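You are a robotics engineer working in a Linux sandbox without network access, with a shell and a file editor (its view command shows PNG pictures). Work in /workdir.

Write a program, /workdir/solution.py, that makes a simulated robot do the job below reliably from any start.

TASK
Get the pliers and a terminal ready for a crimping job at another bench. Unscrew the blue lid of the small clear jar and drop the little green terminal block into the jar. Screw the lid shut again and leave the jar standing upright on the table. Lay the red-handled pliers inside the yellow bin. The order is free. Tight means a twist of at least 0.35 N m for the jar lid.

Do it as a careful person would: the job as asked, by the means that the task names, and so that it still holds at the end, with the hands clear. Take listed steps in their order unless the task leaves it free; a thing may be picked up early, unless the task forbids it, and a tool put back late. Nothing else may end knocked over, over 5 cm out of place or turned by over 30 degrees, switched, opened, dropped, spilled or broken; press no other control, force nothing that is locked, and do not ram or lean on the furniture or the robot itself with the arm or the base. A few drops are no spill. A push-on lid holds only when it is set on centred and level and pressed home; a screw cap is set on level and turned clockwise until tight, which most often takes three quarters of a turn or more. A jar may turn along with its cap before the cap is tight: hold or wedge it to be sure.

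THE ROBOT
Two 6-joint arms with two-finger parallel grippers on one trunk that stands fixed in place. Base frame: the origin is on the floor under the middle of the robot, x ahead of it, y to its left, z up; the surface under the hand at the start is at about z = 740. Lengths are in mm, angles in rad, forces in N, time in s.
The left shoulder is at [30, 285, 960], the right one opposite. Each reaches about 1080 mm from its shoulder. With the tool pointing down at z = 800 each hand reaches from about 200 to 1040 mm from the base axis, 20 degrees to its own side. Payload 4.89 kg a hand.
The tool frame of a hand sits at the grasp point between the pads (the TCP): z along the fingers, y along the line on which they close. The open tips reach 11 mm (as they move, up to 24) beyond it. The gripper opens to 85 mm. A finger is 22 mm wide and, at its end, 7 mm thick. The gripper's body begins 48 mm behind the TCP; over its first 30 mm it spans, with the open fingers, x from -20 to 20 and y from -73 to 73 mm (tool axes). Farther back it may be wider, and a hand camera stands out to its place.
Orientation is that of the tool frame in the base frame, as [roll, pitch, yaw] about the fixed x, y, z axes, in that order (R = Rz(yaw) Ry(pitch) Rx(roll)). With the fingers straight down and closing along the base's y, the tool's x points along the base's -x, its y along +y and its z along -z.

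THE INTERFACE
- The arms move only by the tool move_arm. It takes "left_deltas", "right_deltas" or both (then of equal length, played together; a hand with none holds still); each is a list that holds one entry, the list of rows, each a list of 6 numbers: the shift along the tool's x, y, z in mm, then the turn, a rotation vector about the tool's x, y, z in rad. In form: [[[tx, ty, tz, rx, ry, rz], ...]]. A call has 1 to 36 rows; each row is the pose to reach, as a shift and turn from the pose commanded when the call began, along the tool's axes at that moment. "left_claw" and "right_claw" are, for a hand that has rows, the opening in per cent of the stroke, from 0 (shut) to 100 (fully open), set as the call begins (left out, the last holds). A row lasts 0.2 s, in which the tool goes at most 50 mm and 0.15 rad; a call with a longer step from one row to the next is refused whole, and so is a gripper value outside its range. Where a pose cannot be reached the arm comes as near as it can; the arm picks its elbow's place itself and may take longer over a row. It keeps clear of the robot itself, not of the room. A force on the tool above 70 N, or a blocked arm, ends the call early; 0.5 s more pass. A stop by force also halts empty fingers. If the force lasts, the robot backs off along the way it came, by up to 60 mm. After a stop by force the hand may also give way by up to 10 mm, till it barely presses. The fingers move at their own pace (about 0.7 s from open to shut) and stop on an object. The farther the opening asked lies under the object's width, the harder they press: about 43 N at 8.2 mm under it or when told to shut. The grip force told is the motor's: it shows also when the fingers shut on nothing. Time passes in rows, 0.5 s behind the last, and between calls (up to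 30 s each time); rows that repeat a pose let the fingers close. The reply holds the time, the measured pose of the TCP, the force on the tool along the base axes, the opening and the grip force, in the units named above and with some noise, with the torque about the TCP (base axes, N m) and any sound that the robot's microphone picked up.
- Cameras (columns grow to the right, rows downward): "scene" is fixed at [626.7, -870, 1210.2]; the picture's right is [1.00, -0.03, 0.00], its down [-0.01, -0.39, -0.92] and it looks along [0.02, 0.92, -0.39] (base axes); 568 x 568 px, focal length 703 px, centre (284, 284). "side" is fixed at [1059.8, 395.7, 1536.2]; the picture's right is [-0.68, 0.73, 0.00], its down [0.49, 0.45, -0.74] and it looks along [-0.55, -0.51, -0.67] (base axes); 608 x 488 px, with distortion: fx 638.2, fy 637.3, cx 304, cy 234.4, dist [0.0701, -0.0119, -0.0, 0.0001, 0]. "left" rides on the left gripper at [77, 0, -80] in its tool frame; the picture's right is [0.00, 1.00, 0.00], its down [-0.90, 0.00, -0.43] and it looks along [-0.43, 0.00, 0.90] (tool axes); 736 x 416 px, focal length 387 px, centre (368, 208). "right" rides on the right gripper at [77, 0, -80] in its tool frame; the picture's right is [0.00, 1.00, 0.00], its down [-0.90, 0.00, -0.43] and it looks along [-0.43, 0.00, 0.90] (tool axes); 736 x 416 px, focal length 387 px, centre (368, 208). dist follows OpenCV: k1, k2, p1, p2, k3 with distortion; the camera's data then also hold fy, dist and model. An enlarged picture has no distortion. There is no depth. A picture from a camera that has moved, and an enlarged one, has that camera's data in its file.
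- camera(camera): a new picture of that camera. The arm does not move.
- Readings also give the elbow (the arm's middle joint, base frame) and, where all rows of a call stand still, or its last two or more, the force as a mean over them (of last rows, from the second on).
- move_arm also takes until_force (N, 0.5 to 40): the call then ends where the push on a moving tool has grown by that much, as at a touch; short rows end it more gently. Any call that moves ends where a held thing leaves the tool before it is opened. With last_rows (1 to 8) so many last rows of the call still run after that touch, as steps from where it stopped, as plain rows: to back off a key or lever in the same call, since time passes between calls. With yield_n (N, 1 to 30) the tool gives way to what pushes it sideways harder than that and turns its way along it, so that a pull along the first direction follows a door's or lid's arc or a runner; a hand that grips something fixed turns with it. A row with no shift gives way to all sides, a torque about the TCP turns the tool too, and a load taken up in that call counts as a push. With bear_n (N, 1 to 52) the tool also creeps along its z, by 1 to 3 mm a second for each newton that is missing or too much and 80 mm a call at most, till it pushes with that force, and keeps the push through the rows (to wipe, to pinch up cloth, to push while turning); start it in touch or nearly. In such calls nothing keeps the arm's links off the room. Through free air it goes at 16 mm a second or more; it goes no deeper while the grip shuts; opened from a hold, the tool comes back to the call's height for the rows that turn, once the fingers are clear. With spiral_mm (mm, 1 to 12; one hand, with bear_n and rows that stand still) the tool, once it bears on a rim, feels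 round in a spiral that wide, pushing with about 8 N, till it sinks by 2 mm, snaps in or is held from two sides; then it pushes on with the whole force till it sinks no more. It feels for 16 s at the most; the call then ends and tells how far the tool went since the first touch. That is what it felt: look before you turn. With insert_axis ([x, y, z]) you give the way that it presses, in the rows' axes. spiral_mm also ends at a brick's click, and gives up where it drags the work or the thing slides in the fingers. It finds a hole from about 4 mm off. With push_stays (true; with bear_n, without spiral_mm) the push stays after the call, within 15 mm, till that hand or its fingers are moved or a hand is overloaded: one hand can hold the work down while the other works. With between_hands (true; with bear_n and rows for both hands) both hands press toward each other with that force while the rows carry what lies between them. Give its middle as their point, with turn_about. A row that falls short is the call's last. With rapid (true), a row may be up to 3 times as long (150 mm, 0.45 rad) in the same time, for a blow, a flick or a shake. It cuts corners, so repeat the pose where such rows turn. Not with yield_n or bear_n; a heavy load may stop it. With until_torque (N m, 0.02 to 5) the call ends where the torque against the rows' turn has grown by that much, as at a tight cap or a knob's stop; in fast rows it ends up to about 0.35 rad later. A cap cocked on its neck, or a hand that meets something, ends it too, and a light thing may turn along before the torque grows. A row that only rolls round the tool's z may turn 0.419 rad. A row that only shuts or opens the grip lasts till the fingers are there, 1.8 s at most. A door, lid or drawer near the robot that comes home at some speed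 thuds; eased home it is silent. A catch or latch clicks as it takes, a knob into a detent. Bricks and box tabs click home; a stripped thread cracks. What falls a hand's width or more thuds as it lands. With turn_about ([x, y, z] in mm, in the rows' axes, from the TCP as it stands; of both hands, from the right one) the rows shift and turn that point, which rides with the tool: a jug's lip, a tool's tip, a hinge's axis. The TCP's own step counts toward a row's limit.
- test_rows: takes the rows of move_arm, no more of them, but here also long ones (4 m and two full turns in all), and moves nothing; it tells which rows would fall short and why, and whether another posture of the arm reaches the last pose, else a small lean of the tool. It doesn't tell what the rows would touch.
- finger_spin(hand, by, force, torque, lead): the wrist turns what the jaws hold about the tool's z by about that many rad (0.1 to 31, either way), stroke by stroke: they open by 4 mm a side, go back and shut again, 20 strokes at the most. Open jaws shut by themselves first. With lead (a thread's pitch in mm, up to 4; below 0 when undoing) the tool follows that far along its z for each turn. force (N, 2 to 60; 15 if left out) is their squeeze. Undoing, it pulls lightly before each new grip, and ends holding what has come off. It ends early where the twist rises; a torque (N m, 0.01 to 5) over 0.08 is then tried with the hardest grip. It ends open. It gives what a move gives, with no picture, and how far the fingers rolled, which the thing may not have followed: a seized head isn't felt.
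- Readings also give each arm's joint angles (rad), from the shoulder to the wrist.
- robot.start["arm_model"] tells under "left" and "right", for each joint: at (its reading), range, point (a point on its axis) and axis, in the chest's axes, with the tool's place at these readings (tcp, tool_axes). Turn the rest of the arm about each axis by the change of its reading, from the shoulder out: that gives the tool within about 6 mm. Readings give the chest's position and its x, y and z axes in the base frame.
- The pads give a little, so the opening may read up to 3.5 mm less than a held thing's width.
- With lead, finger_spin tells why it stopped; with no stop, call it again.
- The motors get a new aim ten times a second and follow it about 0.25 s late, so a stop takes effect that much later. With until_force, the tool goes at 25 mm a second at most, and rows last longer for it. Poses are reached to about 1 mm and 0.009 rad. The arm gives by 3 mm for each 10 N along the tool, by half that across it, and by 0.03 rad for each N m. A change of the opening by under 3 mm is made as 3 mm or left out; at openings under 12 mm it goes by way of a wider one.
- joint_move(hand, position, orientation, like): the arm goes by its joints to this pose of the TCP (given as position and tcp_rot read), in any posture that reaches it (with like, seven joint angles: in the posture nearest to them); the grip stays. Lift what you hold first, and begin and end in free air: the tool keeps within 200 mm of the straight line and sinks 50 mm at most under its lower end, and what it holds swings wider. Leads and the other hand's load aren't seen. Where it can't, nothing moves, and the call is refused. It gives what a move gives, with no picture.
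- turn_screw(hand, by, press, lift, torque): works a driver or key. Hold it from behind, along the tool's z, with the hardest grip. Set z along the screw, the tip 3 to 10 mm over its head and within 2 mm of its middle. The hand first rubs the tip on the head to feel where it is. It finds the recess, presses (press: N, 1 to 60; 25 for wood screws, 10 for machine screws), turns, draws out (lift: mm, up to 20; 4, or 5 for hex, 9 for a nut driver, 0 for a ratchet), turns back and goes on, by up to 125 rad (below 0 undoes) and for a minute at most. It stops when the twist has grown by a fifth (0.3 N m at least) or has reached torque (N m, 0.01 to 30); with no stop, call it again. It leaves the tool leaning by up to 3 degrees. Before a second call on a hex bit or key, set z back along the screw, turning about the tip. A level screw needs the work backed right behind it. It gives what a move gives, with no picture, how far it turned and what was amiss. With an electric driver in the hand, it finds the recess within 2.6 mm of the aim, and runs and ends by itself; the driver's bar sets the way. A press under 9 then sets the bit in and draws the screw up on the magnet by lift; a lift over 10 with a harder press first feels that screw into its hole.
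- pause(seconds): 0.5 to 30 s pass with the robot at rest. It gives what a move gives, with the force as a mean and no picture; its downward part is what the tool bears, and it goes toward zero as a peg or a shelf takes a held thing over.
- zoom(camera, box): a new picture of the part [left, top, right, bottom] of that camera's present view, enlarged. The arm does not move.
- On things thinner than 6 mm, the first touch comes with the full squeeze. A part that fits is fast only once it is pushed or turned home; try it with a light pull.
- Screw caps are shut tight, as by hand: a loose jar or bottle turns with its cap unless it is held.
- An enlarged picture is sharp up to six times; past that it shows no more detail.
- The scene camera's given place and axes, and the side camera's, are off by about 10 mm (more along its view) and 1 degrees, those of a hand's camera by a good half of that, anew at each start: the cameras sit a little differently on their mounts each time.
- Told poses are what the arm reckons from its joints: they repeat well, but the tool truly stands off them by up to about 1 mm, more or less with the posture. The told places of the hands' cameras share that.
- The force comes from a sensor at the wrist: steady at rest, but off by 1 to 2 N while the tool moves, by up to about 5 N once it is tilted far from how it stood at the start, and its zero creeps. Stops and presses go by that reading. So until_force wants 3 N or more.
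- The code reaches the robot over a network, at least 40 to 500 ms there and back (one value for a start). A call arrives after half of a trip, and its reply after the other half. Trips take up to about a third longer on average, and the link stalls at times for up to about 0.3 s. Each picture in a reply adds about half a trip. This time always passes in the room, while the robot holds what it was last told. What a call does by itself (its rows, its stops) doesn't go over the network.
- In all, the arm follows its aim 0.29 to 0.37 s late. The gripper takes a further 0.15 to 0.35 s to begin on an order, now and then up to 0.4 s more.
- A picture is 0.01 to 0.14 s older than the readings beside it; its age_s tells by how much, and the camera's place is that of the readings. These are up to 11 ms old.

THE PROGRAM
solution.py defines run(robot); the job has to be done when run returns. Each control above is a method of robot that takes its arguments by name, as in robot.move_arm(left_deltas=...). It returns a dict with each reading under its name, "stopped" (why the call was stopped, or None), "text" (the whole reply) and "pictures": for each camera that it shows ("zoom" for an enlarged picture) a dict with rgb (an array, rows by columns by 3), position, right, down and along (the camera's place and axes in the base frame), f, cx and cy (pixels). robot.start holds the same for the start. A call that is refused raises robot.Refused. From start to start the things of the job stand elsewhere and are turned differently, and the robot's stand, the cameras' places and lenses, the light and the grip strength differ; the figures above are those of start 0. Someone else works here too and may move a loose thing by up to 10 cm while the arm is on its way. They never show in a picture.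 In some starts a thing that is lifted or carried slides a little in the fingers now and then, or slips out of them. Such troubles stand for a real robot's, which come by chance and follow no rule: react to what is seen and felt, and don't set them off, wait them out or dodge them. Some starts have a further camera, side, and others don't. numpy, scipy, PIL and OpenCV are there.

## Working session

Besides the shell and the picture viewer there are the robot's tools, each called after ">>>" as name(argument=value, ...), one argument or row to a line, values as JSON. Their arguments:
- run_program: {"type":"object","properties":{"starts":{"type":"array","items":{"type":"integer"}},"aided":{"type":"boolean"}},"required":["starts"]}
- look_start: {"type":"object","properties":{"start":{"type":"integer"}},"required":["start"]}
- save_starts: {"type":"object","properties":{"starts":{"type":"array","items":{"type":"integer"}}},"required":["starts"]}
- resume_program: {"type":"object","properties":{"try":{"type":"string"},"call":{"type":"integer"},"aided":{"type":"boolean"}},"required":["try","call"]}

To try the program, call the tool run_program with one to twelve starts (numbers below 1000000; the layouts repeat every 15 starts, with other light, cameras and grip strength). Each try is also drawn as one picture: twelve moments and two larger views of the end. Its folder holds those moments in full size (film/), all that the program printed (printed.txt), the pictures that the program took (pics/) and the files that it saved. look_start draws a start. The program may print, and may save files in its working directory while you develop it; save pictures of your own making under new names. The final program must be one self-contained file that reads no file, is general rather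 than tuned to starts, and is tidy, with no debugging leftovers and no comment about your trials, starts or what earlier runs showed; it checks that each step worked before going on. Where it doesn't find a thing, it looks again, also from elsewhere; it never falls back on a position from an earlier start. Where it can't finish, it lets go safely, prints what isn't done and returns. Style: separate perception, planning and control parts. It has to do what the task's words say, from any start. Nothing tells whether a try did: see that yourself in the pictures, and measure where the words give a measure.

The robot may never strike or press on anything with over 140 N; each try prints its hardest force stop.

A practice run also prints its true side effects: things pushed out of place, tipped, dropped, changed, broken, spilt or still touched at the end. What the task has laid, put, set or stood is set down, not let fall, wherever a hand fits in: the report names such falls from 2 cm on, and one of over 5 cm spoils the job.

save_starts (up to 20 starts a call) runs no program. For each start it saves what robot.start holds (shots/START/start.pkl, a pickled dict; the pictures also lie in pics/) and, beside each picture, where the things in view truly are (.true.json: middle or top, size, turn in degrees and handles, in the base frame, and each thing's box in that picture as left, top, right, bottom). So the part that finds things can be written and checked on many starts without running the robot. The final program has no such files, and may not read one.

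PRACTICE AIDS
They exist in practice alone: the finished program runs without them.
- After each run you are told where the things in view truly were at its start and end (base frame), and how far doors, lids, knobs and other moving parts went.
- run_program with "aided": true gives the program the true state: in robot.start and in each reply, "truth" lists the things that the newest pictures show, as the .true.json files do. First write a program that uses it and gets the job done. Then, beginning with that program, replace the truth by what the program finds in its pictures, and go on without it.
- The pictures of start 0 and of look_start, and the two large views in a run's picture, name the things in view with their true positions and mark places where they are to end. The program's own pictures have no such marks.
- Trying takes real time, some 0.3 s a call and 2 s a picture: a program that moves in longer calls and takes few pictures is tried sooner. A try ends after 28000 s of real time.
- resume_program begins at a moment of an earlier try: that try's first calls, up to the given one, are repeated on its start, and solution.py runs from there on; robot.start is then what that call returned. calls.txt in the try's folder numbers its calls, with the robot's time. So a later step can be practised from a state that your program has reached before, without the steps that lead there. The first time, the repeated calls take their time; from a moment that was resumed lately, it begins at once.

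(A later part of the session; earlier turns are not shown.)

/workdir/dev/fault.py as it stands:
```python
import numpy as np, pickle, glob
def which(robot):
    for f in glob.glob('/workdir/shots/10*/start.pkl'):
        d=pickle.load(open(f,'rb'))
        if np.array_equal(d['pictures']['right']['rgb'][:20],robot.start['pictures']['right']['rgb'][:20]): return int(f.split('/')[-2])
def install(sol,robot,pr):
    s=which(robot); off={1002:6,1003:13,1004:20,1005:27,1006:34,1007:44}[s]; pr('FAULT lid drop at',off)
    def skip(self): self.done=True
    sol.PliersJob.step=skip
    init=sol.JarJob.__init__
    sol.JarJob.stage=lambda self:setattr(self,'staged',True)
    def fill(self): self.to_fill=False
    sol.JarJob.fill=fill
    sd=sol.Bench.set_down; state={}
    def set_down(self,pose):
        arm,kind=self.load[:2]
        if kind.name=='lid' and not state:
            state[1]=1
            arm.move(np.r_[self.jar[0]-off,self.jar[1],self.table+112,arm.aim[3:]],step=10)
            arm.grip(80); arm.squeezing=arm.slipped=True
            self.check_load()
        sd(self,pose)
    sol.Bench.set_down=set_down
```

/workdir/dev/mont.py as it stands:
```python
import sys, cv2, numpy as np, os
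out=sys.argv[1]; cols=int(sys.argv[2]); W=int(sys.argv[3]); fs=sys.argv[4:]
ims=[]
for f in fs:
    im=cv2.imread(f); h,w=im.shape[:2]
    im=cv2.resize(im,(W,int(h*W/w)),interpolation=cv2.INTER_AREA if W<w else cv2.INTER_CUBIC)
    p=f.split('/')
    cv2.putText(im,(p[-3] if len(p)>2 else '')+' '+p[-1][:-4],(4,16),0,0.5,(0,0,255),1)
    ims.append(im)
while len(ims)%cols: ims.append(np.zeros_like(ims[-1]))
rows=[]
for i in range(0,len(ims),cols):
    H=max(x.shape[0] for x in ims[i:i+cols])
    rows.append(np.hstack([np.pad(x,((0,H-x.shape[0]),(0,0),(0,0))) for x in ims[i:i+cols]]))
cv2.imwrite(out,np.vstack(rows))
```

```bash
cd /workdir; sed -n 1,320p dev/parts/5_task.py
```

```text
# ---------------------------------------------------------------------------------- task

PLIERS = Kind("pliers", find_pliers,
              [Grip(0.0, 48.0, 4.0, 0), Grip(np.pi, 48.0, 4.0, 0.6), Grip(0.0, 24.0, PIVOT, 7), Grip(np.pi, 24.0, PIVOT, 7)],
              slacks=(15.0, 8.0), half_length=60.0, room=48.0)
BLOCK = Kind("terminal block", find_terminal,
             [Grip(turn, TERMINAL.width, 0.0, 0) for turn in rad([0, 180])]
             + [Grip(turn, TERMINAL.length, 0.0, 1) for turn in rad([90, 270])],
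             slacks=(20.0, 9.0), half_length=0.0, room=50.0)
LID = Kind("lid", find_loose_lid, [Grip(turn, LID_WIDTH, 0.0, 0) for turn in rad(np.arange(0, 360, 30))],
           slacks=(20.0, 9.0), half_length=0.0, room=55.0)


class Bench:
    """What is known of the bench, and the looking and handling that all steps share."""

    def __init__(self, robot):
        self.left, self.right = Arm(robot, "left"), Arm(robot, "right")
        self.table = NOMINAL_TABLE
        self.seen = {}              # name -> Thing, as last seen
        self.doubts = []            # (place, style, weight): against grasps of things that lie there
        self.hold = None            # the right hand's pose while it holds the jar
        self.load = None            # what is being carried

    @property
    def jar(self):
        """The middle of the jar's foot."""
        return at_height(self.seen["jar"].place, self.table)

    def free_arms(self):
        return [self.right, self.left] if self.hold is None else [self.left]

    def nearest_arm(self, point):
        return min(self.free_arms(), key=lambda arm: distance(point, arm.base))

    def park(self, arm):
        if np.linalg.norm(arm.aim[:3] - arm.rest[:3]) > 30:
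            arm.travel(arm.rest)

    def use(self, arm):
        """Give this arm the bench."""
        for other in self.free_arms():
            if other is not arm:
                self.park(other)
        return arm

    def obstacles(self, jar=True):
        parts = [jar_spheres(self.jar) if jar else np.zeros((0, 4))]
        if "bin" in self.seen:
            parts.append(bin_spheres(self.seen["bin"]))
        if self.hold is not None:
            parts.append(hand_spheres(self.hold, 2 * JAR_RADIUS))
        return np.concatenate(parts)

    # -------- looking

    def look_at(self, arm, target, reach, headings=None):
        """A picture of the target, or None if this arm cannot get one."""
        home = self.use(arm).homeward(target)
        poses = viewpoints(target, headings or [home, home + 0.7, home - 0.7], reach)
        pose = arm.first_reached(pose for pose in poses if pose[2] > arm.travel_height - 25)
        if pose is None:
            return None
        arm.travel(pose, None if arm.squeezing else STROKE)
        return arm.look()

    def glimpses(self, name, find):
        """Where the thing may be: as last seen, then as pictures from all over the bench have it."""
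        last = self.seen.get(name)
        yield from [last] if last else (find(arm.first_view) for arm in (self.right, self.left))
        for reach in (400, 310):
            for target in ([at_height(last.place, self.table)] if last else []) + lookouts(self.table):
                view = self.look_at(self.nearest_arm(target), target, reach)
                yield view and find(view)

    def search(self, name, find, confirm):
        for glimpse in self.glimpses(name, find):
            thing = glimpse and confirm(glimpse)
            if thing:
                self.seen[name] = thing
                return thing
        raise Lost(f"no picture shows the {name}")

    def locate(self, kind):
        def find(view):
            return kind.find(view, self.table)

        def confirm(thing):
            for _ in range(3):
                view = self.look_at(self.nearest_arm(thing.place), thing.place, 300)
                aimed_at, thing = thing.place, view and find(view)
                if not thing or distance(thing.place, aimed_at) < 70:
                    break
            return thing

        return self.search(kind.name, find, confirm)

    def locate_jar(self, arm):
        def find(view):
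            return find_lid(view, self.table + JAR_TOP, 45)

        def confirm(lid):
            view = self.look_at(arm, lid.place, 250)
            return view and find(view)

        return self.search("jar", find, confirm)

    def view_bin(self, arm, bin_):
        """A picture from above the bin, with its length across it."""
        rim = raised(bin_.place, BIN.height)
        across = wrap(bin_.yaw + np.pi / 2, arm.homeward(rim), np.pi)
        return self.look_at(arm, rim, 240, [across, across + np.pi])

    def measure_bin(self, arm, bin_):
        for _ in range(3):
            view = self.view_bin(arm, bin_)
            whole = view and find_bin(view, self.table, least_share=0.55)
            if whole and distance(whole.place, bin_.place) < 40:
                return whole
            bin_ = whole or view and find_bin(view, self.table)
            if not bin_:
                break
        return None

    def locate_bin(self):
        self.search("bin", lambda view: find_bin(view, self.table), lambda bin_: self.measure_bin(self.left, bin_))

    def calibrate_camera(self, arm):
        """Measure how the camera sits on the hand, and the table's height, by the jar's lid."""
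        top, sightings = self.locate_jar(arm).place, []
        for pose in calibration_poses(top, wrap(np.pi, arm.homeward(top))):
            if arm.can_reach(pose):
                arm.travel(pose)
                view = arm.look()
                found = lid_outline(view, top[2], 45)
                if found:
                    sightings.append((view, *found))
        if len(sightings) < 5:
            raise Trouble("there are too few views of the lid")
        mount, top, worst = calibrate(sightings)
        if worst > 1.8:
            raise Trouble("the views of the lid disagree")
        arm.mount, self.seen["jar"], self.table = mount, Thing(top, 0.0), top[2] - JAR_TOP
        arm.travel_height = self.table + TRAVEL_HEIGHT

    # -------- picking and placing

    def doubt(self, kind, style):
        """What speaks against that grasp: up to 1 for what is seen, 1 more for each failure."""
        place = self.seen[kind.name].place
        return max([weight for at, which, weight in self.doubts if which == style and distance(at, place) < 10] + [0])

    def note_clutter(self, kind, view):
        thing = self.seen[kind.name]
        for grip, slack in product(kind.grips, kind.slacks):
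            share = clutter(view, finger_prints(thing, grip, slack))
            if share > 0.04:
                self.doubts.append((thing.place, style_of(grip, slack), min(2 * share, 0.95)))

    def choose_grasp(self, arm, kind, plain=False):
        obstacles = self.obstacles()
        options = grasps(kind, self.seen[kind.name], self.use(arm).base, lambda style: self.doubt(kind, style))
        options = [grasp for grasp in options if grasp.plain or not plain]
        rooms = [clearance(grasp.pose, grasp.opening, obstacles) for grasp in options]
        for least, most in ((8, np.inf), (-2, 8)):
            for grasp, room in zip(options, rooms):
                if least < room <= most and arm.can_reach(grasp.pose):
                    return grasp
        return None

    def hover(self, arm, kind, plain):
        """Bring the open hand just over the thing, and follow it till it is seen to lie there."""
        for looks in range(5):
            grasp = self.choose_grasp(arm, kind, plain)
            if grasp is None:
                raise Trouble(f"the {arm.side} hand cannot get at the {kind.name}")
            above = raised(grasp.pose, HOVER)
            if looks and distance(arm.aim, above) < 6 and abs(wrap(arm.aim[3] - above[3])) < 0.25:
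                arm.aim[:3] = arm.pose[:3]
                arm.move(above, **arm.claw(grasp.opening))
                return grasp
            arm.travel(at_height(above, arm.travel_height - 40), grasp.opening)
            arm.lower(above, force=6)
            view = arm.look()
            thing = kind.find(view, self.table)
            if thing is None:
                raise Trouble(f"the last look does not show the {kind.name}")
            self.seen[kind.name] = thing
            self.note_clutter(kind, view)
        raise Trouble(f"the {kind.name} kept moving")

    def corners(self, arm, kind, start, goal):
        """Nothing is carried over the jar."""
        return detour(arm.unwound(start), arm.unwound(goal), self.jar, 80 + 1.2 * kind.half_length)

    def carry_height(self, arm, kind, start, goal):
        """Low where the way is clear, so that nothing can fall far."""
        if goal is not None:
            way = [at_height(pose, self.table + LOW_CARRY) for pose in (start, *self.corners(arm, kind, start, goal), goal)]
            obstacles, needed = self.obstacles(jar=False), 5 + 1.4 * kind.half_length
            if all(clearance(pose, arm.gap, obstacles) > needed for pose in arm.path(way, 30, 0.3, arm.unwound(way[0]))):
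                return self.table + LOW_CARRY
        return arm.travel_height

    def pick(self, arm, kind, plain=False, bound_for=None):
        """Pick the thing up, with the fingertips just above what it lies on; gives the hand's pose there."""
        grasp = self.hover(arm, kind, plain)
        self.doubts.append((self.seen[kind.name].place, grasp.style, self.doubt(kind, grasp.style) + 1))
        reach_gained = tip_reach(grasp.width) - tip_reach(grasp.opening)
        if arm.lower(raised(grasp.pose, -reach_gained - 6), gently=13) > 11:
            raise Trouble(f"the fingers met something on their way down to the {kind.name}")
        arm.move(raised(arm.aim, reach_gained + TIP_CLEARANCE))
        arm.grip(0)
        if abs(arm.gap - grasp.width) > 5.5 or not arm.loaded:
            arm.grip(grasp.opening)
            raise Trouble(f"the grip missed the {kind.name}")
        self.doubts.pop()
        pose = arm.aim.copy()
        self.load = Load(arm, kind, pose, self.carry_height(arm, kind, pose, bound_for))
        arm.rise(self.load.height)
        self.check_load()
        return pose

    def check_load(self):
        arm, kind, _, _ = self.load
        if not arm.loaded:
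            self.load, self.seen[kind.name] = None, Thing(at_height(arm.pose[:3], self.table), 0.0)
            raise Trouble(f"the {kind.name} slipped out of the fingers")

    def carry(self, pose):
        arm, kind, _, height = self.load
        try:
            arm.travel(pose, height=height, via=self.corners(arm, kind, arm.aim, pose))
        finally:
            self.check_load()

    def set_down(self, pose):
        """Lower what is being carried till it rests, and let go."""
        arm, kind, _, height = self.load
        if distance(arm.aim, pose) > 1.5:
            self.carry(at_height(pose, height))
        short = arm.lower(raised(pose, -8), gently=20) - 8
        self.check_load()
        if short > 25:
            raise Trouble(f"something is in the way of the {kind.name}")
        if short > 6:
            arm.lower(raised(pose, -2), force=10, gently=30)
        arm.grip(arm.gap + 11)
        self.load, self.seen[kind.name] = None, Thing(at_height(pose[:3], self.table), 0.0)
        arm.rise()

    def choose_spot(self, arm, kind, pose_for, wish, yaws):
        """A free place near the wish at which this arm can set the thing down."""
        obstacles, gap = self.obstacles(), kind.grips[0].width + kind.slacks[0]
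        for reach in (400, 330, 470):
            view = self.look_at(arm, wish, reach)
            spots = free_spots(FreeTable(view, wish), kind, wish, yaws) if view else []
            roomy = (spot for spot in spots if clearance(pose_for(spot), gap, obstacles) > 20)
            for spot in islice(roomy, 20):
                if arm.can_reach(pose_for(spot)):
                    return spot
        raise Trouble(f"there is no free place for the {kind.name}")

    def bring_near(self, kind):
        """Move a thing to a free place where the left hand can take it."""
        for arm in self.free_arms():
            grasp = self.choose_grasp(arm, kind)
            if grasp:
                break
        else:
            raise Trouble(f"neither hand can get at the {kind.name}")
        thing = self.seen[kind.name]
        spot = self.choose_spot(arm, kind, lambda spot: carried_to(grasp.pose, thing, spot),
                                self.jar + RELAY_PLACE, rad([90, 270, 135, 315]))
        start = self.pick(arm, kind, bound_for=carried_to(grasp.pose, thing, spot))
        thing = self.seen[kind.name]
        pose = arm.first_reached(carried_to(start, thing, Thing(spot.place, spot.yaw + turn)) for turn in (0, np.pi))
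        if pose is None:
            raise Trouble(f"the place for the {kind.name} is out of reach")
        self.set_down(pose)

    def clear_hands(self):
        """After trouble: put back what is being carried, and lift the free hands."""
        if self.load:
            arm, _, pose, height = self.load
            try:
                arm.rise(height)
                self.check_load()
                self.set_down(pose)
            except Trouble:
                if arm.loaded:
                    arm.lower(at_height(arm.aim, pose[2] - 8), gently=20)
                    arm.grip(arm.gap + 11)
                self.load = None
        for arm in self.free_arms():
            if arm.squeezing:
                arm.grip(arm.gap + 14)
            arm.rise()


class PliersJob:
    """Lay the pliers in the bin."""

    def __init__(self, bench):
        self.bench, self.done = bench, False

    def step(self):
        bench = self.bench
        bench.locate_bin()
        if in_bin(bench.locate(PLIERS), bench.seen["bin"]):
            self.done = True
            return
        arm = self.direct_hand()
        if arm is None:
            bench.bring_near(PLIERS)
            bench.locate(PLIERS)
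            arm = bench.left
        if arm is not bench.left:
            bench.seen["bin"] = bench.measure_bin(arm, bench.seen["bin"]) or bench.seen["bin"]
        height = bench.pick(arm, PLIERS, plain=True)[2] - bench.table
```

```bash
cd /workdir; sed -n 321,640p dev/parts/5_task.py
```

```text
        bench.set_down(self.line_up(arm, height))
        view = bench.view_bin(arm, bench.seen["bin"])
        bin_, pliers = view and find_bin(view, bench.table), view and find_pliers(view, bench.table + BIN_FLOOR)
        self.done = bool(bin_ and pliers) and in_bin(pliers, bin_)
        if not self.done:
            raise Trouble("the pliers are not seen in the bin")

    def direct_hand(self):
        """A hand that can take the pliers straight to the bin."""
        bench = self.bench
        for arm in bench.free_arms():
            if bench.choose_grasp(arm, PLIERS, plain=True):
                if arm.first_reached(bin_poses(bench.seen["bin"], 25.0)) is not None:
                    return arm
        return None

    def line_up(self, arm, height):
        """Carry the pliers over the bin as it stands now; gives the pose that lays them in."""
        bench = self.bench
        for _ in range(3):
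            pose = arm.first_reached(bin_poses(bench.seen["bin"], height))
            if pose is None:
                raise Trouble("the bin is out of reach")
            bench.carry(at_height(pose, arm.travel_height))
            if bin_is_at(arm.look(), bench.seen["bin"]):
                return pose
            try:
                bench.seen["bin"] = bench.measure_bin(arm, bench.seen["bin"]) or bench.seen["bin"]
            finally:
                bench.check_load()
        raise Trouble("the bin is not where it was")


class JarJob:
    """Open the jar, drop the terminal block in and screw the jar shut."""

    def __init__(self, bench):
        self.bench, self.arm = bench, bench.left
        self.top = None             # the middle of the shut lid's top, as the left camera has it
        self.to_fill, self.staged, self.filled = True, False, False
        self.lid_on, self.tight, self.standing = True, True, True

    @property
    def done(self):
        return self.tight and self.standing and not self.to_fill

    def step(self):
        if self.tight and not self.to_fill:
            self.leave()
        elif self.to_fill and not self.staged:
            self.stage()
        elif self.bench.hold is None:
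            self.hold()
        elif self.lid_on:
            self.open()
        elif self.to_fill:
            self.fill()
        else:
            self.close()

    def review(self):
        """See from above whether the lid lies on the held jar, or else the block in it."""
        bench = self.bench
        if bench.hold is None or self.tight:
            return
        view = bench.look_at(self.arm, bench.jar, 290, [bench.hold[3] + turn for turn in (0, 0.7, 1.4)])
        if view:
            self.lid_on = lid_on_jar(view, bench.jar)
            if not self.lid_on and block_in_jar(view, bench.jar):
                self.to_fill, self.filled = False, True

    def stage(self):
        """Have the block lie on the near side, where the holding arm will not be in the way."""
        bench = self.bench
        near = bench.locate(BLOCK).place[0] < bench.jar[0] + RELAY_PLACE[0] + 15
        if not (near and bench.choose_grasp(self.arm, BLOCK, plain=True)):
            bench.bring_near(BLOCK)
        self.staged = True

    def leave(self):
        """Let go of the shut jar, and see that it stands upright by itself."""
        bench = self.bench
        self.release()
        if abs(bench.locate_jar(bench.right).place[2] - bench.table - JAR_TOP) > 6:
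            raise Trouble("the jar does not stand as it should")
        self.standing = True

    # -------- the holding hand

    def hold(self):
        bench = self.bench
        arm = bench.use(bench.right)
        for _ in range(3):
            if self.tight:
                bench.locate_jar(arm)
            walls = bench.obstacles(jar=False)
            pose = arm.first_reached(pose for pose in holds(bench.jar, arm.base) if clearance(pose, STROKE, walls) > 5)
            if pose is None:
                raise Trouble("there is no room to hold the jar")
            arm.travel(raised(pose - np.r_[40 * flat(pose[3]), 0, 0, 0], 62), STROKE)
            lid = self.tight and find_lid(arm.look(), bench.table + JAR_TOP)
            if not self.tight or lid and distance(lid.place, bench.jar) < 5:
                break
        else:
            raise Trouble("the jar kept moving")
        arm.move(raised(pose, 65))
        if arm.lower(pose, force=5) > 8:
            raise Trouble("the hand met something on its way down to the jar")
        arm.grip(0)
        if abs(arm.gap - JAR_WIDTH) > 4:
            arm.grip(STROKE)
            raise Trouble("the grip missed the jar")
        bench.hold, self.standing = arm.aim.copy(), False

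    def release(self):
        bench = self.bench
        if bench.hold is not None:
            bench.park(self.arm)
            bench.right.grip(STROKE)
            bench.right.rise()
            bench.hold = None

    # -------- the working hand

    def on_lid(self, turn, lift=0.0, top=None):
        """The pose on the lid, with the camera turned away from the holding hand."""
        return make_pose(raised(self.top if top is None else top, LID_GRIP + lift), self.bench.hold[3] + turn)

    def see_lid(self, height):
        lid = find_lid(self.arm.look(), height)
        if lid is None:
            raise Trouble("the lid is not where it should be")
        return lid.place

    def take(self, kind, bound_for=None):
        """Pick a thing up with the left hand, or else let go of the jar to fetch it nearer."""
        bench = self.bench
        try:
            bench.locate(kind)
            at_hand = bench.choose_grasp(self.arm, kind, plain=True)
        except Lost:
            at_hand = False
        if at_hand:
            bench.pick(self.arm, kind, plain=True, bound_for=bound_for)
        else:
            self.release()
            bench.locate(kind)
            bench.bring_near(kind)
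        return at_hand

    def open(self):
        bench, arm = self.bench, self.arm
        height = grip_height(bench.table, LID_WIDTH)

        def pose_for(spot):
            return make_pose(at_height(spot.place, height), spot.yaw)

        spot = bench.choose_spot(arm, LID, pose_for, bench.jar + LID_PLACE, bench.hold[3] + rad([40, 0, 80, 120]))
        arm.travel(self.on_lid(-SWING, HOVER, raised(bench.jar, JAR_TOP)), STROKE)
        top = self.see_lid(bench.table + JAR_TOP)
        arm.move(self.on_lid(-SWING, HOVER - 20, top))
        if arm.lower(self.on_lid(-SWING, 0, top), force=5) > 3:
            raise Trouble("the fingers met something on their way down to the lid")
        if self.tight:
            self.top = self.see_lid(top[2])
        if distance(top, self.top) < 3:
            self.unscrew()
        else:
            arm.grip(0)
        arm.move(raised(arm.aim, 18), step=4)
        seat = arm.aim.copy()
        if arm.move(seat + np.r_[10 * flat(bench.hold[3] + np.pi / 2), 0, 0, 0], step=2.5, until_force=6) and arm.loaded:
            arm.move(seat)
            arm.lower(raised(seat, -18), force=10)
            raise Trouble("the lid is still on its thread")
        self.lid_on = False
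        bench.load = Load(arm, LID, pose_for(spot), bench.carry_height(arm, LID, arm.aim, pose_for(spot)))
        bench.check_load()
        bench.set_down(pose_for(spot))

    def unscrew(self):
        """Turn the lid, stroke by stroke, till it has run freely for a whole turn."""
        arm, free_strokes = self.arm, 0
        for _ in range(12):
            arm.grip(0)
            self.tight = False
            arm.move(self.on_lid(SWING, min(free_strokes + 1, 4) * STROKE_RISE), turn=0.1)
            free_strokes += arm.twist < 0.25
            if free_strokes * 2 * SWING > rad(350):
                return
            arm.grip(LID_WIDTH + 14)
            if free_strokes == 2:
                self.top = at_height(self.see_lid(self.top[2]), self.top[2])
                self.bench.seen["jar"] = Thing(self.top, 0.0)
            arm.move(self.on_lid(-SWING, free_strokes * STROKE_RISE), turn=0.3)
        raise Trouble("the lid does not turn")

    def fill(self):
        bench, arm = self.bench, self.arm
        pose = make_pose(raised(bench.jar, JAR_RIM - DROP_DEPTH + tip_reach(0)), bench.hold[3] + rad(50))
        if not self.take(BLOCK, bound_for=pose):
            return
        bench.carry(at_height(pose, bench.table + LOW_CARRY))
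        short = arm.lower(pose)
        bench.check_load()
        if short > DROP_DEPTH - 12:
            raise Trouble("the fingers do not go into the jar")
        arm.grip(arm.gap + 7)
        bench.load, bench.seen[BLOCK.name] = None, Thing(bench.jar, 0.0)
        arm.rise()
        self.review()
        if not self.filled:
            raise Trouble("the terminal block is not in the jar")

    def close(self):
        if self.take(LID, bound_for=self.on_lid(SWING)):
            self.seat_lid()
            self.screw_down()

    def seat_lid(self):
        """Set the lid on the neck, allowing for where it sits in the fingers."""
        bench, arm = self.bench, self.arm
        for _ in range(3):
            bench.carry(self.on_lid(SWING, 30))
            offset = self.see_lid(arm.pose[2] - LID_GRIP) - arm.pose[:3]
            if np.hypot(*offset[:2]) > 7 or offset[2] > 5 - LID_GRIP:
                raise Trouble("the lid has slid too far in the fingers")
            shut = make_pose(self.top - offset, bench.hold[3] + SWING)
            arm.move(raised(shut, 16))
            if arm.lower(shut, force=6, gently=14) > SEATED and arm.loaded:
                arm.feel_in()
            bench.check_load()
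            if arm.pose[2] - shut[2] < SEATED:
                self.lid_on, bench.load = True, None
                return
            arm.move(raised(arm.aim, 15), step=5)
        raise Trouble("the lid does not sit down on the jar")

    def screw_down(self):
        """Turn the lid clockwise till the twist has risen, and see that it is all the way down."""
        arm = self.arm
        for stroke in range(9):
            lift = max(3.0 - stroke * STROKE_RISE, 0.0)
            arm.grip(LID_WIDTH + 14)
            arm.move(self.on_lid(SWING, lift), turn=0.3)
            arm.grip(0)
            resists = arm.move(self.on_lid(-SWING, lift - STROKE_RISE), turn=0.05, until_torque=TIGHTENING)
            if resists and arm.build_twist(PROOF):
                break
        else:
            raise Trouble("the lid does not get tight")
        arm.grip(STROKE)
        arm.move(self.on_lid(-SWING), turn=0.3)
        if self.see_lid(self.top[2])[2] > self.top[2] + 1.8:
            raise Trouble("the lid stands too high")
        self.tight = True
        arm.rise()


def persist(bench, step, finished=lambda: True, review=lambda: None, patience=6):
    """Repeat the step till the work is finished, or till it has met with too much trouble."""
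    troubled = False
    while patience > -3:
        try:
            if troubled:
                bench.clear_hands()
                review()
                troubled = False
            if patience <= 0:
                break
            step()
            if finished():
                return True
            patience -= 0.1
        except Trouble as trouble:
            print(f"Trouble: {trouble}.")
            troubled, patience = True, patience - (3 if isinstance(trouble, Lost) else 1)
    return False


def run(robot):
    bench = Bench(robot)
    pliers, jar = PliersJob(bench), JarJob(bench)
    if all(persist(bench, lambda: bench.calibrate_camera(arm)) for arm in (bench.right, bench.left)):
        persist(bench, pliers.step, lambda: pliers.done)
        if not persist(bench, jar.step, lambda: jar.done, jar.review, patience=12):
            jar.to_fill = False
            persist(bench, jar.step, lambda: jar.done, jar.review, patience=3)
            persist(bench, jar.release, patience=2)
        if not pliers.done:
            persist(bench, pliers.step, lambda: pliers.done, patience=3)
    for arm in bench.free_arms():
        persist(bench, lambda: bench.park(arm), patience=2)

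    results = {"the pliers lie in the bin": pliers.done, "the terminal block is in the jar": jar.filled,
               "the lid is screwed tight": jar.tight, "the jar stands upright": jar.standing}
    for result, reached in results.items():
        print(f"{'Done' if reached else 'NOT DONE'}: {result}.")
```

```bash
cd /workdir; mv dev/fault.py dev/fault_lid.py; cat dev/lg.sh; cat dev/show.py; cat dev/io_.py; for s in 1002 1003 1004 1005 1006 1007; do echo == $s; grep -n -E "FAULT|>>>|\* jar lid" runs/017_start$s/log.txt | awk '{print}' | cut -c1-150 | sed -n '1,400p' | grep -n -A3 -B0 -E "slipped" | head -8; done; ls runs/017_start1004
```

```text
#!/bin/sh
# usage: lg.sh run from to
grep -v "test_rows.*every row" /workdir/runs/$1/log.txt | awk -v a=$2 -v b=$3 '$1 ~ /^[0-9]+$/ {n=$1} n>=a && n<=b' | sed -E "s/(left|right) joints allow[^]]*]//; s/travel>move/tm/; s/ camera (left|right) .*/ \1/; s/[{}']//g; s/(\.[0-9][0-9])[0-9]+/\1/g; s/np.float64//g; s/Thing\(place=//; s/, /,/g; s/ +/ /g; s/until_//" | cut -c1-${4:-170}
import sys, subprocess
sys.path.insert(0,'/workdir/dev')
from io_ import *
fs=[]
for a in sys.argv[1:]:
    if 'start' in a: run=a
    else: fs.append(pic_of(run,int(a)))
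c=2 if len(fs)<=4 else 3
subprocess.run(['python3','/workdir/dev/mont.py','/workdir/dev/a.png',str(c),'736' if c==2 else '620']+fs)
import json, glob, cv2, numpy as np, pickle
def load(f):
    c=json.load(open(f[:-4]+'.json')); c['rgb']=cv2.imread(f)[:,:,::-1].copy()
    for k in ('position','right','down','along'): c[k]=np.array(c[k],float)
    return c
def pics(run,cam):
    return [f for f in sorted(glob.glob(f'/workdir/runs/{run}/pics/*_{cam}.png'))]
def shot(s):
    d=pickle.load(open(f'/workdir/shots/{s}/start.pkl','rb')); T={}
    for f in glob.glob(f'/workdir/shots/{s}/pics/*.true.json'):
        for t in json.load(open(f))['things']: T.setdefault(t['name'],t)
    return d,T
def pic_of(run,call):
    calls=[int(l.split()[0]) for l in open(f'/workdir/runs/{run}/calls.txt') if 'camera' in l.split()]
    F=[f for f in sorted(glob.glob(f'/workdir/runs/{run}/pics/*.png'),key=lambda f:int(f.split('/')[-1].split('_')[0])) if not f.split('/')[-1].startswith('000_')]
    return F[calls.index(call)]
def view_of(run,call):
    import sol,re
    f=pic_of(run,call); h=f[:-4].split('_')[-1]
    m=np.zeros(6); L=[l for l in open(f'/workdir/runs/{run}/log.txt') if '= calibrate' in l]
    if len(L)>=2: m=np.array(eval(re.search(r'\[[^]]*\]',L[0 if h=='right' else -1]).group(0)))
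    return sol.View(load(f),sol.tint_of(load(f'/workdir/runs/{run}/pics/000_{h}.png')),m)
== 1002
16:133:  >>> Trouble: the lid slipped out of the fingers.
17-152:        * jar lid [643.0, -50.0, 813.0] -81.0 18
18-155:        * jar lid [643.0, -49.0, 829.0] -81.0 18
19-157:        * jar lid [632.0, -50.0, 830.0] -81.0 18
== 1003
17:140:  >>> Trouble: the lid slipped out of the fingers.
18-166:        * jar lid [619.0, 96.0, 839.0] -155.0 179
19-168:        * jar lid [701.0, 51.0, 839.0] -170.0 180
20-170:        * jar lid [701.0, 51.0, 838.0] -170.0 180
== 1004
16:137:  >>> Trouble: the lid slipped out of the fingers.
17-163:        * jar lid [511.0, 80.0, 838.0] -125.0 180
18-165:        * jar lid [598.0, 50.0, 839.0] -135.0 180
19-169:        * jar lid [599.0, 51.0, 823.0] -135.0 180
== 1005
20:144:  >>> Trouble: the lid slipped out of the fingers.
21-146:        * jar lid [578.0, 54.0, 746.0] -155.0 180
22-172:  >>> Trouble: the fingers met something on their way down to the lid.
23-194:  >>> Trouble: the fingers met something on their way down to the lid.
== 1006
17:137:  >>> Trouble: the lid slipped out of the fingers.
18-166:        * jar lid [494.0, 46.0, 746.0] -139.0 180
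19-168:        * jar lid [494.0, 46.0, 838.0] -139.0 180
20-170:        * jar lid [649.0, 0.0, 839.0] -155.0 180
== 1007
18:140:  >>> Trouble: the lid slipped out of the fingers.
19-162:        * jar lid [542.0, 4.0, 746.0] -111.0 179
20-164:        * jar lid [542.0, 4.0, 838.0] -111.0 179
21-166:        * jar lid [649.0, 0.0, 839.0] -126.0 179
calls.txt
film
film.png
log.txt
pics
printed.txt
solution.py
```

```bash
cd /workdir; dev/lg.sh 017_start1003 70 400 150 | head -150; cat runs/017_start1003/printed.txt
```

```text
70 step>hold>travel right right_claw: 100.0 t=101.5 [708.1,1.8,840.4] h=98.3 l=71.8 F=[-1.0,-2.2,-1.0] T=[0.25,-0.04,-0.15] gap=85.1 
71 step>hold>look right
 = find_lid ([701.6 , 48.69,813.78]),yaw=0.0,spread=0.0)
72 step>hold right t=103.4 [702.4,41.8,843.9] h=98.3 l=71.8 F=[-0.1,-3.4,-0.6] T=[0.27,-0.01,-0.06] gap=85.1 
73 step>hold>lower right force: 5 t=107.3 [702.5,41.8,778.8] h=98.3 l=71.8 F=[-0.6,-2.1,-0.5] T=[0.18,-0.02,-0.1] gap=85.1 
74 step>hold>grip right right_claw: 0.0 t=109.8 [702.5,41.7,779.0] h=98.3 l=71.8 F=[-0.7,-2.2,-0.5] T=[0.19,-0.03,-0.1] gap=59.2 
 * parts jar [701.0,50.0,775.0] -91.0 0
 * jar lid [701.0,50.0,807.0] -91.0 0
76 choose_spot>look_at>travel left left_claw: 100.0 t=114.0 [623.6,26.0,1035.9] h=145.1 l=22.2 F=[0.6,-0.1,-1.3] T=[0.04,0.13,0.08] gap=85.1 
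77 choose_spot>look_at>look left
79 step>open>travel left left_claw: 100.0 t=119.5 [702.3,48.4,877.2] h=61.4 l=0.1 F=[0.3,-0.1,-0.1] T=[0.0,0.04,-0.01] gap=85.1 
80 open>see_lid>look left
 = find_lid ([702.37, 50.91,813.58]),yaw=0.0,spread=0.0)
81 step>open left t=121.3 [701.7,51.5,857.7] h=61.4 l=0.1 F=[-0.2,-0.5,-0.2] T=[0.08,-0.03,-0.02] gap=85.1 
82 step>open>lower left force: 5 t=124.0 [701.8,51.5,822.2] h=61.4 l=0.1 F=[0.1,0.4,0.1] T=[-0.06,-0.01,-0.01] gap=85.1 
83 open>see_lid>look left
 = find_lid ([702.14, 50.66,812.5 ]),yaw=0.0,spread=0.0)
84 open>unscrew>grip left left_claw: 0.0 t=126.4 [702.0,51.4,822.6] h=61.5 l=0.2 F=[0.7,0.2,-0.1] T=[-0.08,0.05,0.0] gap=60.1 
85 step>open>unscrew left t=130.1 [701.6,51.1,823.6] h=135.2 l=0.1 F=[-3.2,2.0,2.7] T=[0.01,-0.06,-0.06] gap=60.1 
 * jar lid [702.0,50.0,808.0] -17.0 0
86 open>unscrew>grip left left_claw: 88.23 t=132.3 [701.3,51.2,823.6] h=135.1 l=0.1 F=[-0.4,0.3,-0.5] T=[-0.05,-0.07,-0.01] gap=75.2 
 * jar lid [701.0,50.0,808.0] -17.0 0
87 step>open>unscrew left t=134.4 [701.8,51.8,822.1] h=61.0 l=0.1 F=[-0.2,0.5,-0.5] T=[-0.07,-0.04,0.0] gap=75.2 
88 open>unscrew>grip left left_claw: 0.0 t=137.0 [701.9,51.8,822.4] h=61.0 l=0.1 F=[-0.6,0.4,-0.5] T=[-0.07,-0.08,-0.01] gap=60.1 
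89 step>open>unscrew left t=140.8 [701.1,51.6,823.4] h=135.1 l=0.0 F=[-2.0,1.3,-0.4] T=[-0.06,-0.05,-0.08] gap=60.1 
 * jar lid [701.0,50.0,809.0] 57.0 0
90 open>unscrew>grip left left_claw: 88.23 t=142.8 [701.9,51.3,822.7] h=135.1 l=0.0 F=[-0.8,-0.1,0.1] T=[0.0,-0.13,-0.02] gap=74.8 
91 unscrew>see_lid>look left
 = find_lid ([701.43, 50.99,814.62]),yaw=0.0,spread=0.0)
92 step>open>unscrew left t=145.4 [701.6,51.7,822.7] h=61.2 l=0.1 F=[0.0,0.6,-0.4] T=[-0.09,-0.02,-0.01] gap=75.2 
93 open>unscrew>grip left left_claw: 0.0 t=147.3 [701.8,51.7,822.9] h=61.2 l=0.1 F=[0.4,0.3,-0.5] T=[-0.06,0.02,0.0] gap=60.5 
94 step>open>unscrew left t=151.0 [701.0,51.7,823.5] h=135.1 l=0.1 F=[-0.1,0.5,-0.6] T=[-0.06,0.04,-0.07] gap=60.5 
 * jar lid [701.0,50.0,810.0] 130.0 0
95 open>unscrew>grip left left_claw: 88.23 t=152.7 [701.0,51.7,823.5] h=135.1 l=0.1 F=[0.3,0.6,-0.6] T=[-0.09,0.03,-0.02] gap=75.7 
96 step>open>unscrew left t=154.8 [701.1,51.7,823.5] h=61.2 l=0.1 F=[-0.5,0.2,-0.1] T=[-0.05,-0.09,-0.01] gap=75.7 
97 open>unscrew>grip left left_claw: 0.0 t=157.1 [701.5,51.5,823.9] h=61.3 l=0.2 F=[0.1,-0.3,-0.7] T=[-0.03,-0.07,-0.03] gap=60.7 
98 step>open>unscrew left t=160.8 [701.2,51.2,824.7] h=135.0 l=0.3 F=[-0.1,0.7,-1.2] T=[-0.11,-0.04,-0.02] gap=60.7 
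 * jar lid [701.0,50.0,810.0] -156.0 0
99 open>unscrew>grip left left_claw: 88.23 t=162.5 [701.3,51.2,824.7] h=135.5 l=0.3 F=[-0.1,0.7,-1.0] T=[-0.1,-0.04,-0.03] gap=74.8 
 * jar lid [701.0,50.0,810.0] -155.0 0
100 step>open>unscrew left t=164.6 [701.3,51.3,824.6] h=61.1 l=0.1 F=[1.0,1.0,-0.7] T=[-0.15,0.12,-0.01] gap=74.8 
 * jar lid [701.0,51.0,810.0] -155.0 0
101 open>unscrew>grip left left_claw: 0.0 t=167.2 [701.4,51.3,824.9] h=61.2 l=0.1 F=[0.7,0.8,-0.7] T=[-0.13,0.08,-0.01] gap=61.2 
 * jar lid [701.0,51.0,811.0] -155.0 1
102 step>open>unscrew left t=170.9 [701.4,51.3,824.9] h=135.2 l=0.1 F=[0.0,0.3,-0.7] T=[-0.05,0.0,-0.02] gap=61.2 
 * jar lid [701.0,51.0,811.0] -81.0 1
103 step>open left t=173.1 [701.3,51.6,842.5] h=135.2 l=0.2 F=[0.2,-0.3,-0.4] T=[0.03,0.01,-0.01] gap=61.2 
 * jar lid [701.0,51.0,828.0] -81.0 1
104 step>open left force: 6 t=174.9 [691.7,50.1,842.4] h=135.2 l=0.1 F=[0.0,-0.2,-0.5] T=[0.01,-0.01,-0.01] gap=61.2 
 * jar lid [692.0,49.0,828.0] -81.0 1
105 step>open left t=176.2 [688.1,51.2,851.6] h=135.2 l=0.2 F=[-0.4,0.6,-1.0] T=[-0.06,-0.06,-0.02] gap=61.2 
 * jar lid [688.0,50.0,837.0] -81.0 1
106 step>open>grip left left_claw: 94.11 t=177.9 [688.1,51.1,851.6] h=135.2 l=0.1 F=[0.0,0.5,-0.9] T=[-0.04,0.0,-0.03] gap=80.1 
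 * jar lid [620.0,96.0,746.0] -155.0 180
 >>> Trouble: the lid slipped out of the fingers.
107 clear_hands>grip left left_claw: 100.0 t=179.7 [688.1,51.1,851.6] h=135.2 l=0.1 F=[-0.2,0.6,-0.9] T=[-0.06,-0.03,-0.03] gap=85.1 
108 clear_hands>rise left t=181.8 [687.6,51.7,929.8] h=135.2 l=0.1 F=[-0.1,-0.2,-0.7] T=[0.04,-0.02,-0.01] gap=85.1 
110 review>look_at>travel left left_claw: 100.0 t=185.4 [708.9,-1.3,925.9] h=98.4 l=21.9 F=[0.1,-0.2,-0.7] T=[0.05,0.04,0.02] gap=85.1 
111 review>look_at>look left
113 confirm>look_at>travel left left_claw: 100.0 t=189.8 [734.2,23.8,936.4] h=149.6 l=22.0 F=[0.5,-0.4,-0.6] T=[0.04,0.08,0.07] gap=85.1 
114 confirm>look_at>look left
 = find_lid ([619.1 , 96.74,752.08]),yaw=0.0,spread=0.0)
116 confirm>look_at>travel left left_claw: 100.0 t=192.4 [665.3,70.2,936.4] h=150.1 l=22.1 F=[0.3,0.4,-1.5] T=[-0.02,0.1,0.09] gap=85.1 
117 confirm>look_at>look left
 = find_lid ([619.57, 96.32,756.29]),yaw=0.0,spread=0.0)
120 pick>hover>travel left left_claw: 95.29 t=195.7 [619.6,96.1,890.0] h=150.0 l=0.1 F=[-0.5,0.1,-0.4] T=[-0.02,-0.08,-0.01] gap=81.2 
121 pick>hover>lower left force: 6 t=200.1 [619.6,96.1,814.1] h=150.0 l=0.1 F=[-0.3,0.6,0.2] T=[-0.11,-0.06,-0.01] gap=81.2 
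122 pick>hover>look left
 = find_lid ([620.27, 95.74,752.05]),yaw=0.0,spread=0.0)
124 take>pick>hover left left_claw: 82.35 t=202.5 [620.8,96.0,813.9] h=150.0 l=0.1 F=[-0.1,0.5,0.1] T=[-0.09,-0.03,0.0] gap=70.0 
125 take>pick>lower left force: 4.0 t=207.1 [620.4,96.1,756.0] h=150.0 l=0.1 F=[0.6,0.9,0.7] T=[-0.11,0.07,-0.02] gap=70.0 stopped in row 15 (left han
126 close>take>pick left t=208.3 [620.5,96.3,759.0] h=150.0 l=0.1 F=[0.5,0.1,-0.6] T=[-0.01,0.07,-0.01] gap=70.0 
127 take>pick>grip left left_claw: 0.0 t=210.7 [620.5,96.2,759.2] h=150.0 l=0.1 F=[-0.1,0.2,-0.5] T=[-0.03,-0.01,0.0] gap=60.5 
128 take>pick>rise left t=212.8 [620.2,96.0,851.5] h=150.0 l=0.1 F=[0.1,-0.3,-0.6] T=[0.03,-0.01,-0.01] gap=60.5 
 * jar lid [619.0,96.0,839.0] -155.0 179
129 seat_lid>carry>travel left t=214.7 [701.7,51.3,851.5] h=135.3 l=0.1 F=[-0.6,0.5,-0.5] T=[-0.1,-0.09,0.0] gap=60.5 
 * jar lid [701.0,51.0,839.0] -170.0 180
130 seat_lid>see_lid>look left
 * jar lid [701.0,51.0,838.0] -170.0 180
 = find_lid ([701.3 , 51.39,844.16]),yaw=0.0,spread=0.0)
131 step>close>seat_lid left t=216.5 [702.2,50.7,835.8] h=135.3 l=0.1 F=[0.2,-0.3,0.3] T=[0.04,0.01,0.0] gap=60.5 
 * jar lid [701.0,50.0,823.0] -170.0 179
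132 close>seat_lid>lower left force: 6 t=218.8 [702.1,50.6,829.3] h=135.3 l=0.1 F=[-0.1,0.6,0.6] T=[-0.11,-0.03,0.01] gap=60.5 stopped in row 8 (left 
 * jar lid [702.0,50.0,816.0] -170.0 180
133 close>seat_lid>feel_in left bear_n: 8,spiral_mm: 6 t=236.4 [708.5,49.4,829.2] h=135.3 l=0.2 F=[0.6,3.1,6.8] T=[-0.14,0.11,-0.05] gap=60.5 the left
 * jar lid [708.0,49.0,816.0] -170.0 179
134 step>close>seat_lid left t=238.2 [707.0,48.7,839.8] h=135.3 l=0.0 F=[-0.2,0.1,-0.5] T=[-0.02,-0.03,-0.02] gap=60.5 
 * jar lid [706.0,48.0,827.0] -170.0 179
135 seat_lid>carry>travel left t=239.7 [700.2,49.9,847.8] h=135.3 l=0.3 F=[-0.2,-0.2,-0.3] T=[0.03,-0.05,-0.01] gap=60.5 
 * jar lid [699.0,50.0,835.0] -170.0 179
136 seat_lid>carry>travel left t=241.2 [701.6,51.7,850.7] h=135.3 l=0.3 F=[-0.4,-0.2,-0.8] T=[0.03,-0.06,-0.01] gap=60.5 
 * jar lid [701.0,51.0,838.0] -170.0 179
137 seat_lid>see_lid>look left
 = find_lid ([701.27, 51.53,843.21]),yaw=0.0,spread=0.0)
138 step>close>seat_lid left t=243.0 [701.8,50.2,837.0] h=135.3 l=0.3 F=[-0.3,0.2,-0.4] T=[-0.03,-0.05,0.01] gap=60.5 
 * jar lid [701.0,50.0,824.0] -170.0 179
139 close>seat_lid>lower left force: 6 t=245.5 [701.6,50.5,829.3] h=135.3 l=0.1 F=[0.4,0.3,0.6] T=[-0.07,0.02,-0.01] gap=60.5 stopped in row 9 (left h
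 * jar lid [701.0,50.0,816.0] -170.0 179
140 close>seat_lid>feel_in left bear_n: 8,spiral_mm: 6 t=263.0 [700.3,44.3,829.1] h=135.3 l=0.2 F=[3.1,-0.3,7.2] T=[-0.04,0.09,0.02] gap=60.5 the left
 * jar lid [699.0,44.0,816.0] -170.0 179
141 step>close>seat_lid left t=264.9 [699.0,45.0,839.3] h=135.3 l=0.1 F=[-0.3,-0.1,-1.0] T=[0.0,-0.05,-0.03] gap=60.5 
 * jar lid [698.0,45.0,826.0] -170.0 179
142 seat_lid>carry>travel left t=266.4 [700.3,51.3,847.0] h=134.8 l=0.5 F=[0.5,0.3,-0.3] T=[-0.05,0.06,-0.01] gap=60.5 
 * jar lid [699.0,51.0,834.0] -171.0 179
143 seat_lid>carry>travel left t=267.9 [701.4,51.2,851.6] h=135.3 l=0.1 F=[-0.1,0.0,-0.4] T=[-0.02,-0.03,0.0] gap=60.5 
 * jar lid [701.0,51.0,839.0] -170.0 179
144 seat_lid>see_lid>look left
 = find_lid ([700.95, 51.33,844.64]),yaw=0.0,spread=0.0)
145 step>close>seat_lid left t=269.7 [701.5,50.9,835.9] h=135.3 l=0.1 F=[-0.2,0.2,-0.7] T=[-0.03,-0.06,0.02] gap=60.5 
 * jar lid [701.0,51.0,823.0] -170.0 179
146 close>seat_lid>lower left force: 6 t=271.9 [701.6,51.0,829.3] h=135.2 l=0.1 F=[0.5,0.1,0.7] T=[-0.05,0.08,-0.02] gap=60.5 stopped in row 7 (left h
 * jar lid [701.0,51.0,816.0] -170.0 179
147 close>seat_lid>feel_in left bear_n: 8,spiral_mm: 6 t=289.4 [699.9,44.9,829.2] h=135.3 l=0.4 F=[2.7,-0.2,7.4] T=[-0.1,0.09,0.03] gap=60.5 the left 
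 * jar lid [699.0,45.0,816.0] -170.0 179
148 step>close>seat_lid left t=291.4 [698.5,45.6,840.1] h=135.2 l=0.1 F=[0.2,0.0,-0.8] T=[-0.02,0.0,0.0] gap=60.5 
 * jar lid [698.0,45.0,827.0] -170.0 179
 >>> Trouble: the lid does not sit down on the jar.
149 clear_hands>rise left t=292.9 [698.5,45.7,847.0] h=135.2 l=0.1 F=[-0.8,0.1,-1.1] T=[-0.03,-0.13,-0.01] gap=60.5 
 * jar lid [698.0,45.0,834.0] -170.0 179
150 set_down>carry>travel left t=294.7 [618.8,96.2,847.7] h=149.9 l=0.1 F=[0.3,0.2,-0.1] T=[-0.04,0.02,0.0] gap=60.5 
 * jar lid [618.0,96.0,835.0] -156.0 179
151 set_down>carry>travel left t=296.2 [621.0,96.1,851.5] h=149.9 l=0.1 F=[0.2,-0.4,-0.2] T=[0.05,0.01,-0.01] gap=60.5 
 * jar lid [620.0,96.0,838.0] -156.0 179
152 clear_hands>set_down>lower left force: 4.0 t=302.2 [619.8,95.5,759.6] h=149.9 l=0.1 F=[-0.3,0.1,0.9] T=[-0.01,-0.07,-0.01] gap=60.5 stopped in row
 * jar lid [619.0,95.0,746.0] -156.0 179
153 clear_hands>set_down>grip left left_claw: 84.11 t=303.9 [619.7,95.5,759.6] h=149.9 l=0.1 F=[-0.4,0.0,0.5] T=[0.01,-0.07,-0.01] gap=71.9 
 * jar lid [617.0,89.0,748.0] -157.0 177
154 clear_hands>set_down>rise left t=306.6 [619.9,95.2,929.7] h=149.9 l=0.1 F=[-1.1,-0.3,-0.8] T=[0.03,-0.17,0.0] gap=71.9 
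 * jar lid [617.0,89.0,914.0] -158.0 169
156 review>look_at>travel left left_claw: 100.0 t=310.6 [709.1,-2.9,925.6] h=98.4 l=22.3 F=[0.0,-0.3,0.0] T=[0.03,0.0,0.03] gap=85.1 heard: thud
 * parts jar [701.0,50.0,775.0] -92.0 0
 * jar lid [503.0,25.0,746.0] 21.0 0
157 review>look_at>look left
159 confirm>look_at>travel left left_claw: 100.0 t=314.8 [666.3,69.4,936.9] h=149.8 l=22.3 F=[0.7,-0.1,-0.4] T=[0.01,0.09,0.08] gap=85.1 
160 confirm>look_at>look left
 = find_lid ([498.56, 23.41,744.55]),yaw=0.0,spread=0.0)
162 confirm>look_at>travel left left_claw: 100.0 t=317.6 [538.3,-13.3,936.3] h=138.0 l=22.3 F=[0.9,0.0,-1.3] T=[0.04,0.18,0.1] gap=85.1 
163 confirm>look_at>look left
 = find_lid ([503.51, 25.27,753.2 ]),yaw=0.0,spread=0.0)
166 pick>hover>travel left left_claw: 95.29 t=321.5 [503.4,26.1,889.4] h=150.0 l=0.3 F=[-0.1,-0.6,-0.8] T=[0.09,-0.04,0.01] gap=81.2 
167 pick>hover>lower left force: 6 t=325.8 [503.7,25.7,814.5] h=150.0 l=0.4 F=[0.2,0.0,0.0] T=[-0.03,0.01,0.01] gap=81.2 
168 pick>hover>look left
 = find_lid ([503.05, 25.1 ,752.06]),yaw=0.0,spread=0.0)
170 take>pick>hover left left_claw: 95.29 t=327.9 [502.8,24.9,814.5] h=150.0 l=0.4 F=[0.4,-0.2,0.7] T=[0.01,0.04,-0.01] gap=81.2 
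171 take>pick>lower left force: 4.0 t=332.5 [503.1,24.8,752.5] h=150.0 l=0.3 F=[0.3,-0.4,1.1] T=[0.04,-0.03,0.02] gap=81.2 stopped in row 15 (left han
172 close>take>pick left t=333.9 [502.8,25.0,759.9] h=150.0 l=0.4 F=[0.1,-0.6,-1.1] T=[0.08,0.0,-0.02] gap=81.2 
173 take>pick>grip left left_claw: 0.0 t=336.4 [502.9,25.0,760.0] h=150.0 l=0.3 F=[0.4,-0.4,-1.1] T=[0.06,0.05,-0.02] gap=60.1 
 * jar lid [503.0,24.0,746.0] 21.0 0
174 take>pick>rise left t=338.5 [503.1,24.7,851.9] h=150.0 l=0.3 F=[-0.2,-0.8,-1.1] T=[0.12,-0.04,-0.01] gap=60.1 
 * jar lid [503.0,24.0,838.0] 21.0 0
FAULT lid drop at 13
Trouble: the lid slipped out of the fingers.
Trouble: the lid does not sit down on the jar.
Done: the pliers lie in the bin.
NOT DONE: the terminal block is in the jar.
Done: the lid is screwed tight.
Done: the jar stands upright.
```

```bash
cd /workdir; for d in runs/0*; do n=$(grep -c "left the tool" $d/log.txt 2>/dev/null); echo "$d: $(grep -h -E "Trouble" $d/printed.txt 2>/dev/null | sort | uniq -c | tr '\n' ';' | cut -c1-250)"; done | grep -v "^runs/017" | tail -45
```

```text
runs/002_start0: 
runs/003_start0: 
runs/004_start0: 
runs/005_start0: 
runs/006_start0: 
runs/007_start0: 
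runs/007_start1: 
runs/007_start2: 
runs/007_start5: 
runs/008_start0: 
runs/009_start0: 
runs/010_start0:       2     raise Trouble(f"the {name} is nowhere to be seen");      2 sol.Trouble: the lid is nowhere to be seen;
runs/011_start1: 
runs/011_start2:       1 Trouble: the left arm was stopped on its way (stopped in row 16 (left hand): the held thing left the tool; the commanded pose is now the measured one).;      1 Trouble: the lid has slid too far in the fingers.;      1 Trouble: the terminal bl
runs/011_start9:       1 Trouble: the pliers is no longer there.;      1 Trouble: the pliers is nowhere to be seen.;      1 Trouble: the pliers slipped out of the fingers.;      2 Trouble: the terminal block slipped out of the fingers.;
runs/012_start20:       1 Trouble: the pliers slipped out of the fingers.;      2 Trouble: the terminal block slipped out of the fingers.;
runs/012_start25:       2 Trouble: no picture shows the jar.;
runs/012_start27: 
runs/012_start29:       9 Trouble: the fingers met something on their way down to the pliers.;      2 Trouble: the terminal block slipped out of the fingers.;
runs/012_start34:       1 Trouble: the pliers slipped out of the fingers.;
runs/012_start9:       1 Trouble: the pliers slipped out of the fingers.;
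runs/016_start1036: 
runs/016_start1050:       2 Trouble: the terminal block slipped out of the fingers.;
runs/016_start25: 
runs/016_start29: 
runs/016_start33: 
runs/016_start36: 
runs/016_start37:       2 Trouble: the pliers slipped out of the fingers.;      2 Trouble: the terminal block slipped out of the fingers.;
runs/016_start38: 
runs/016_start41: 
runs/016_start43: 
```

```bash
cd /workdir; python3 dev/show.py 017_start1003 114 117 122 130 163 168
```

```text
(no output)
```

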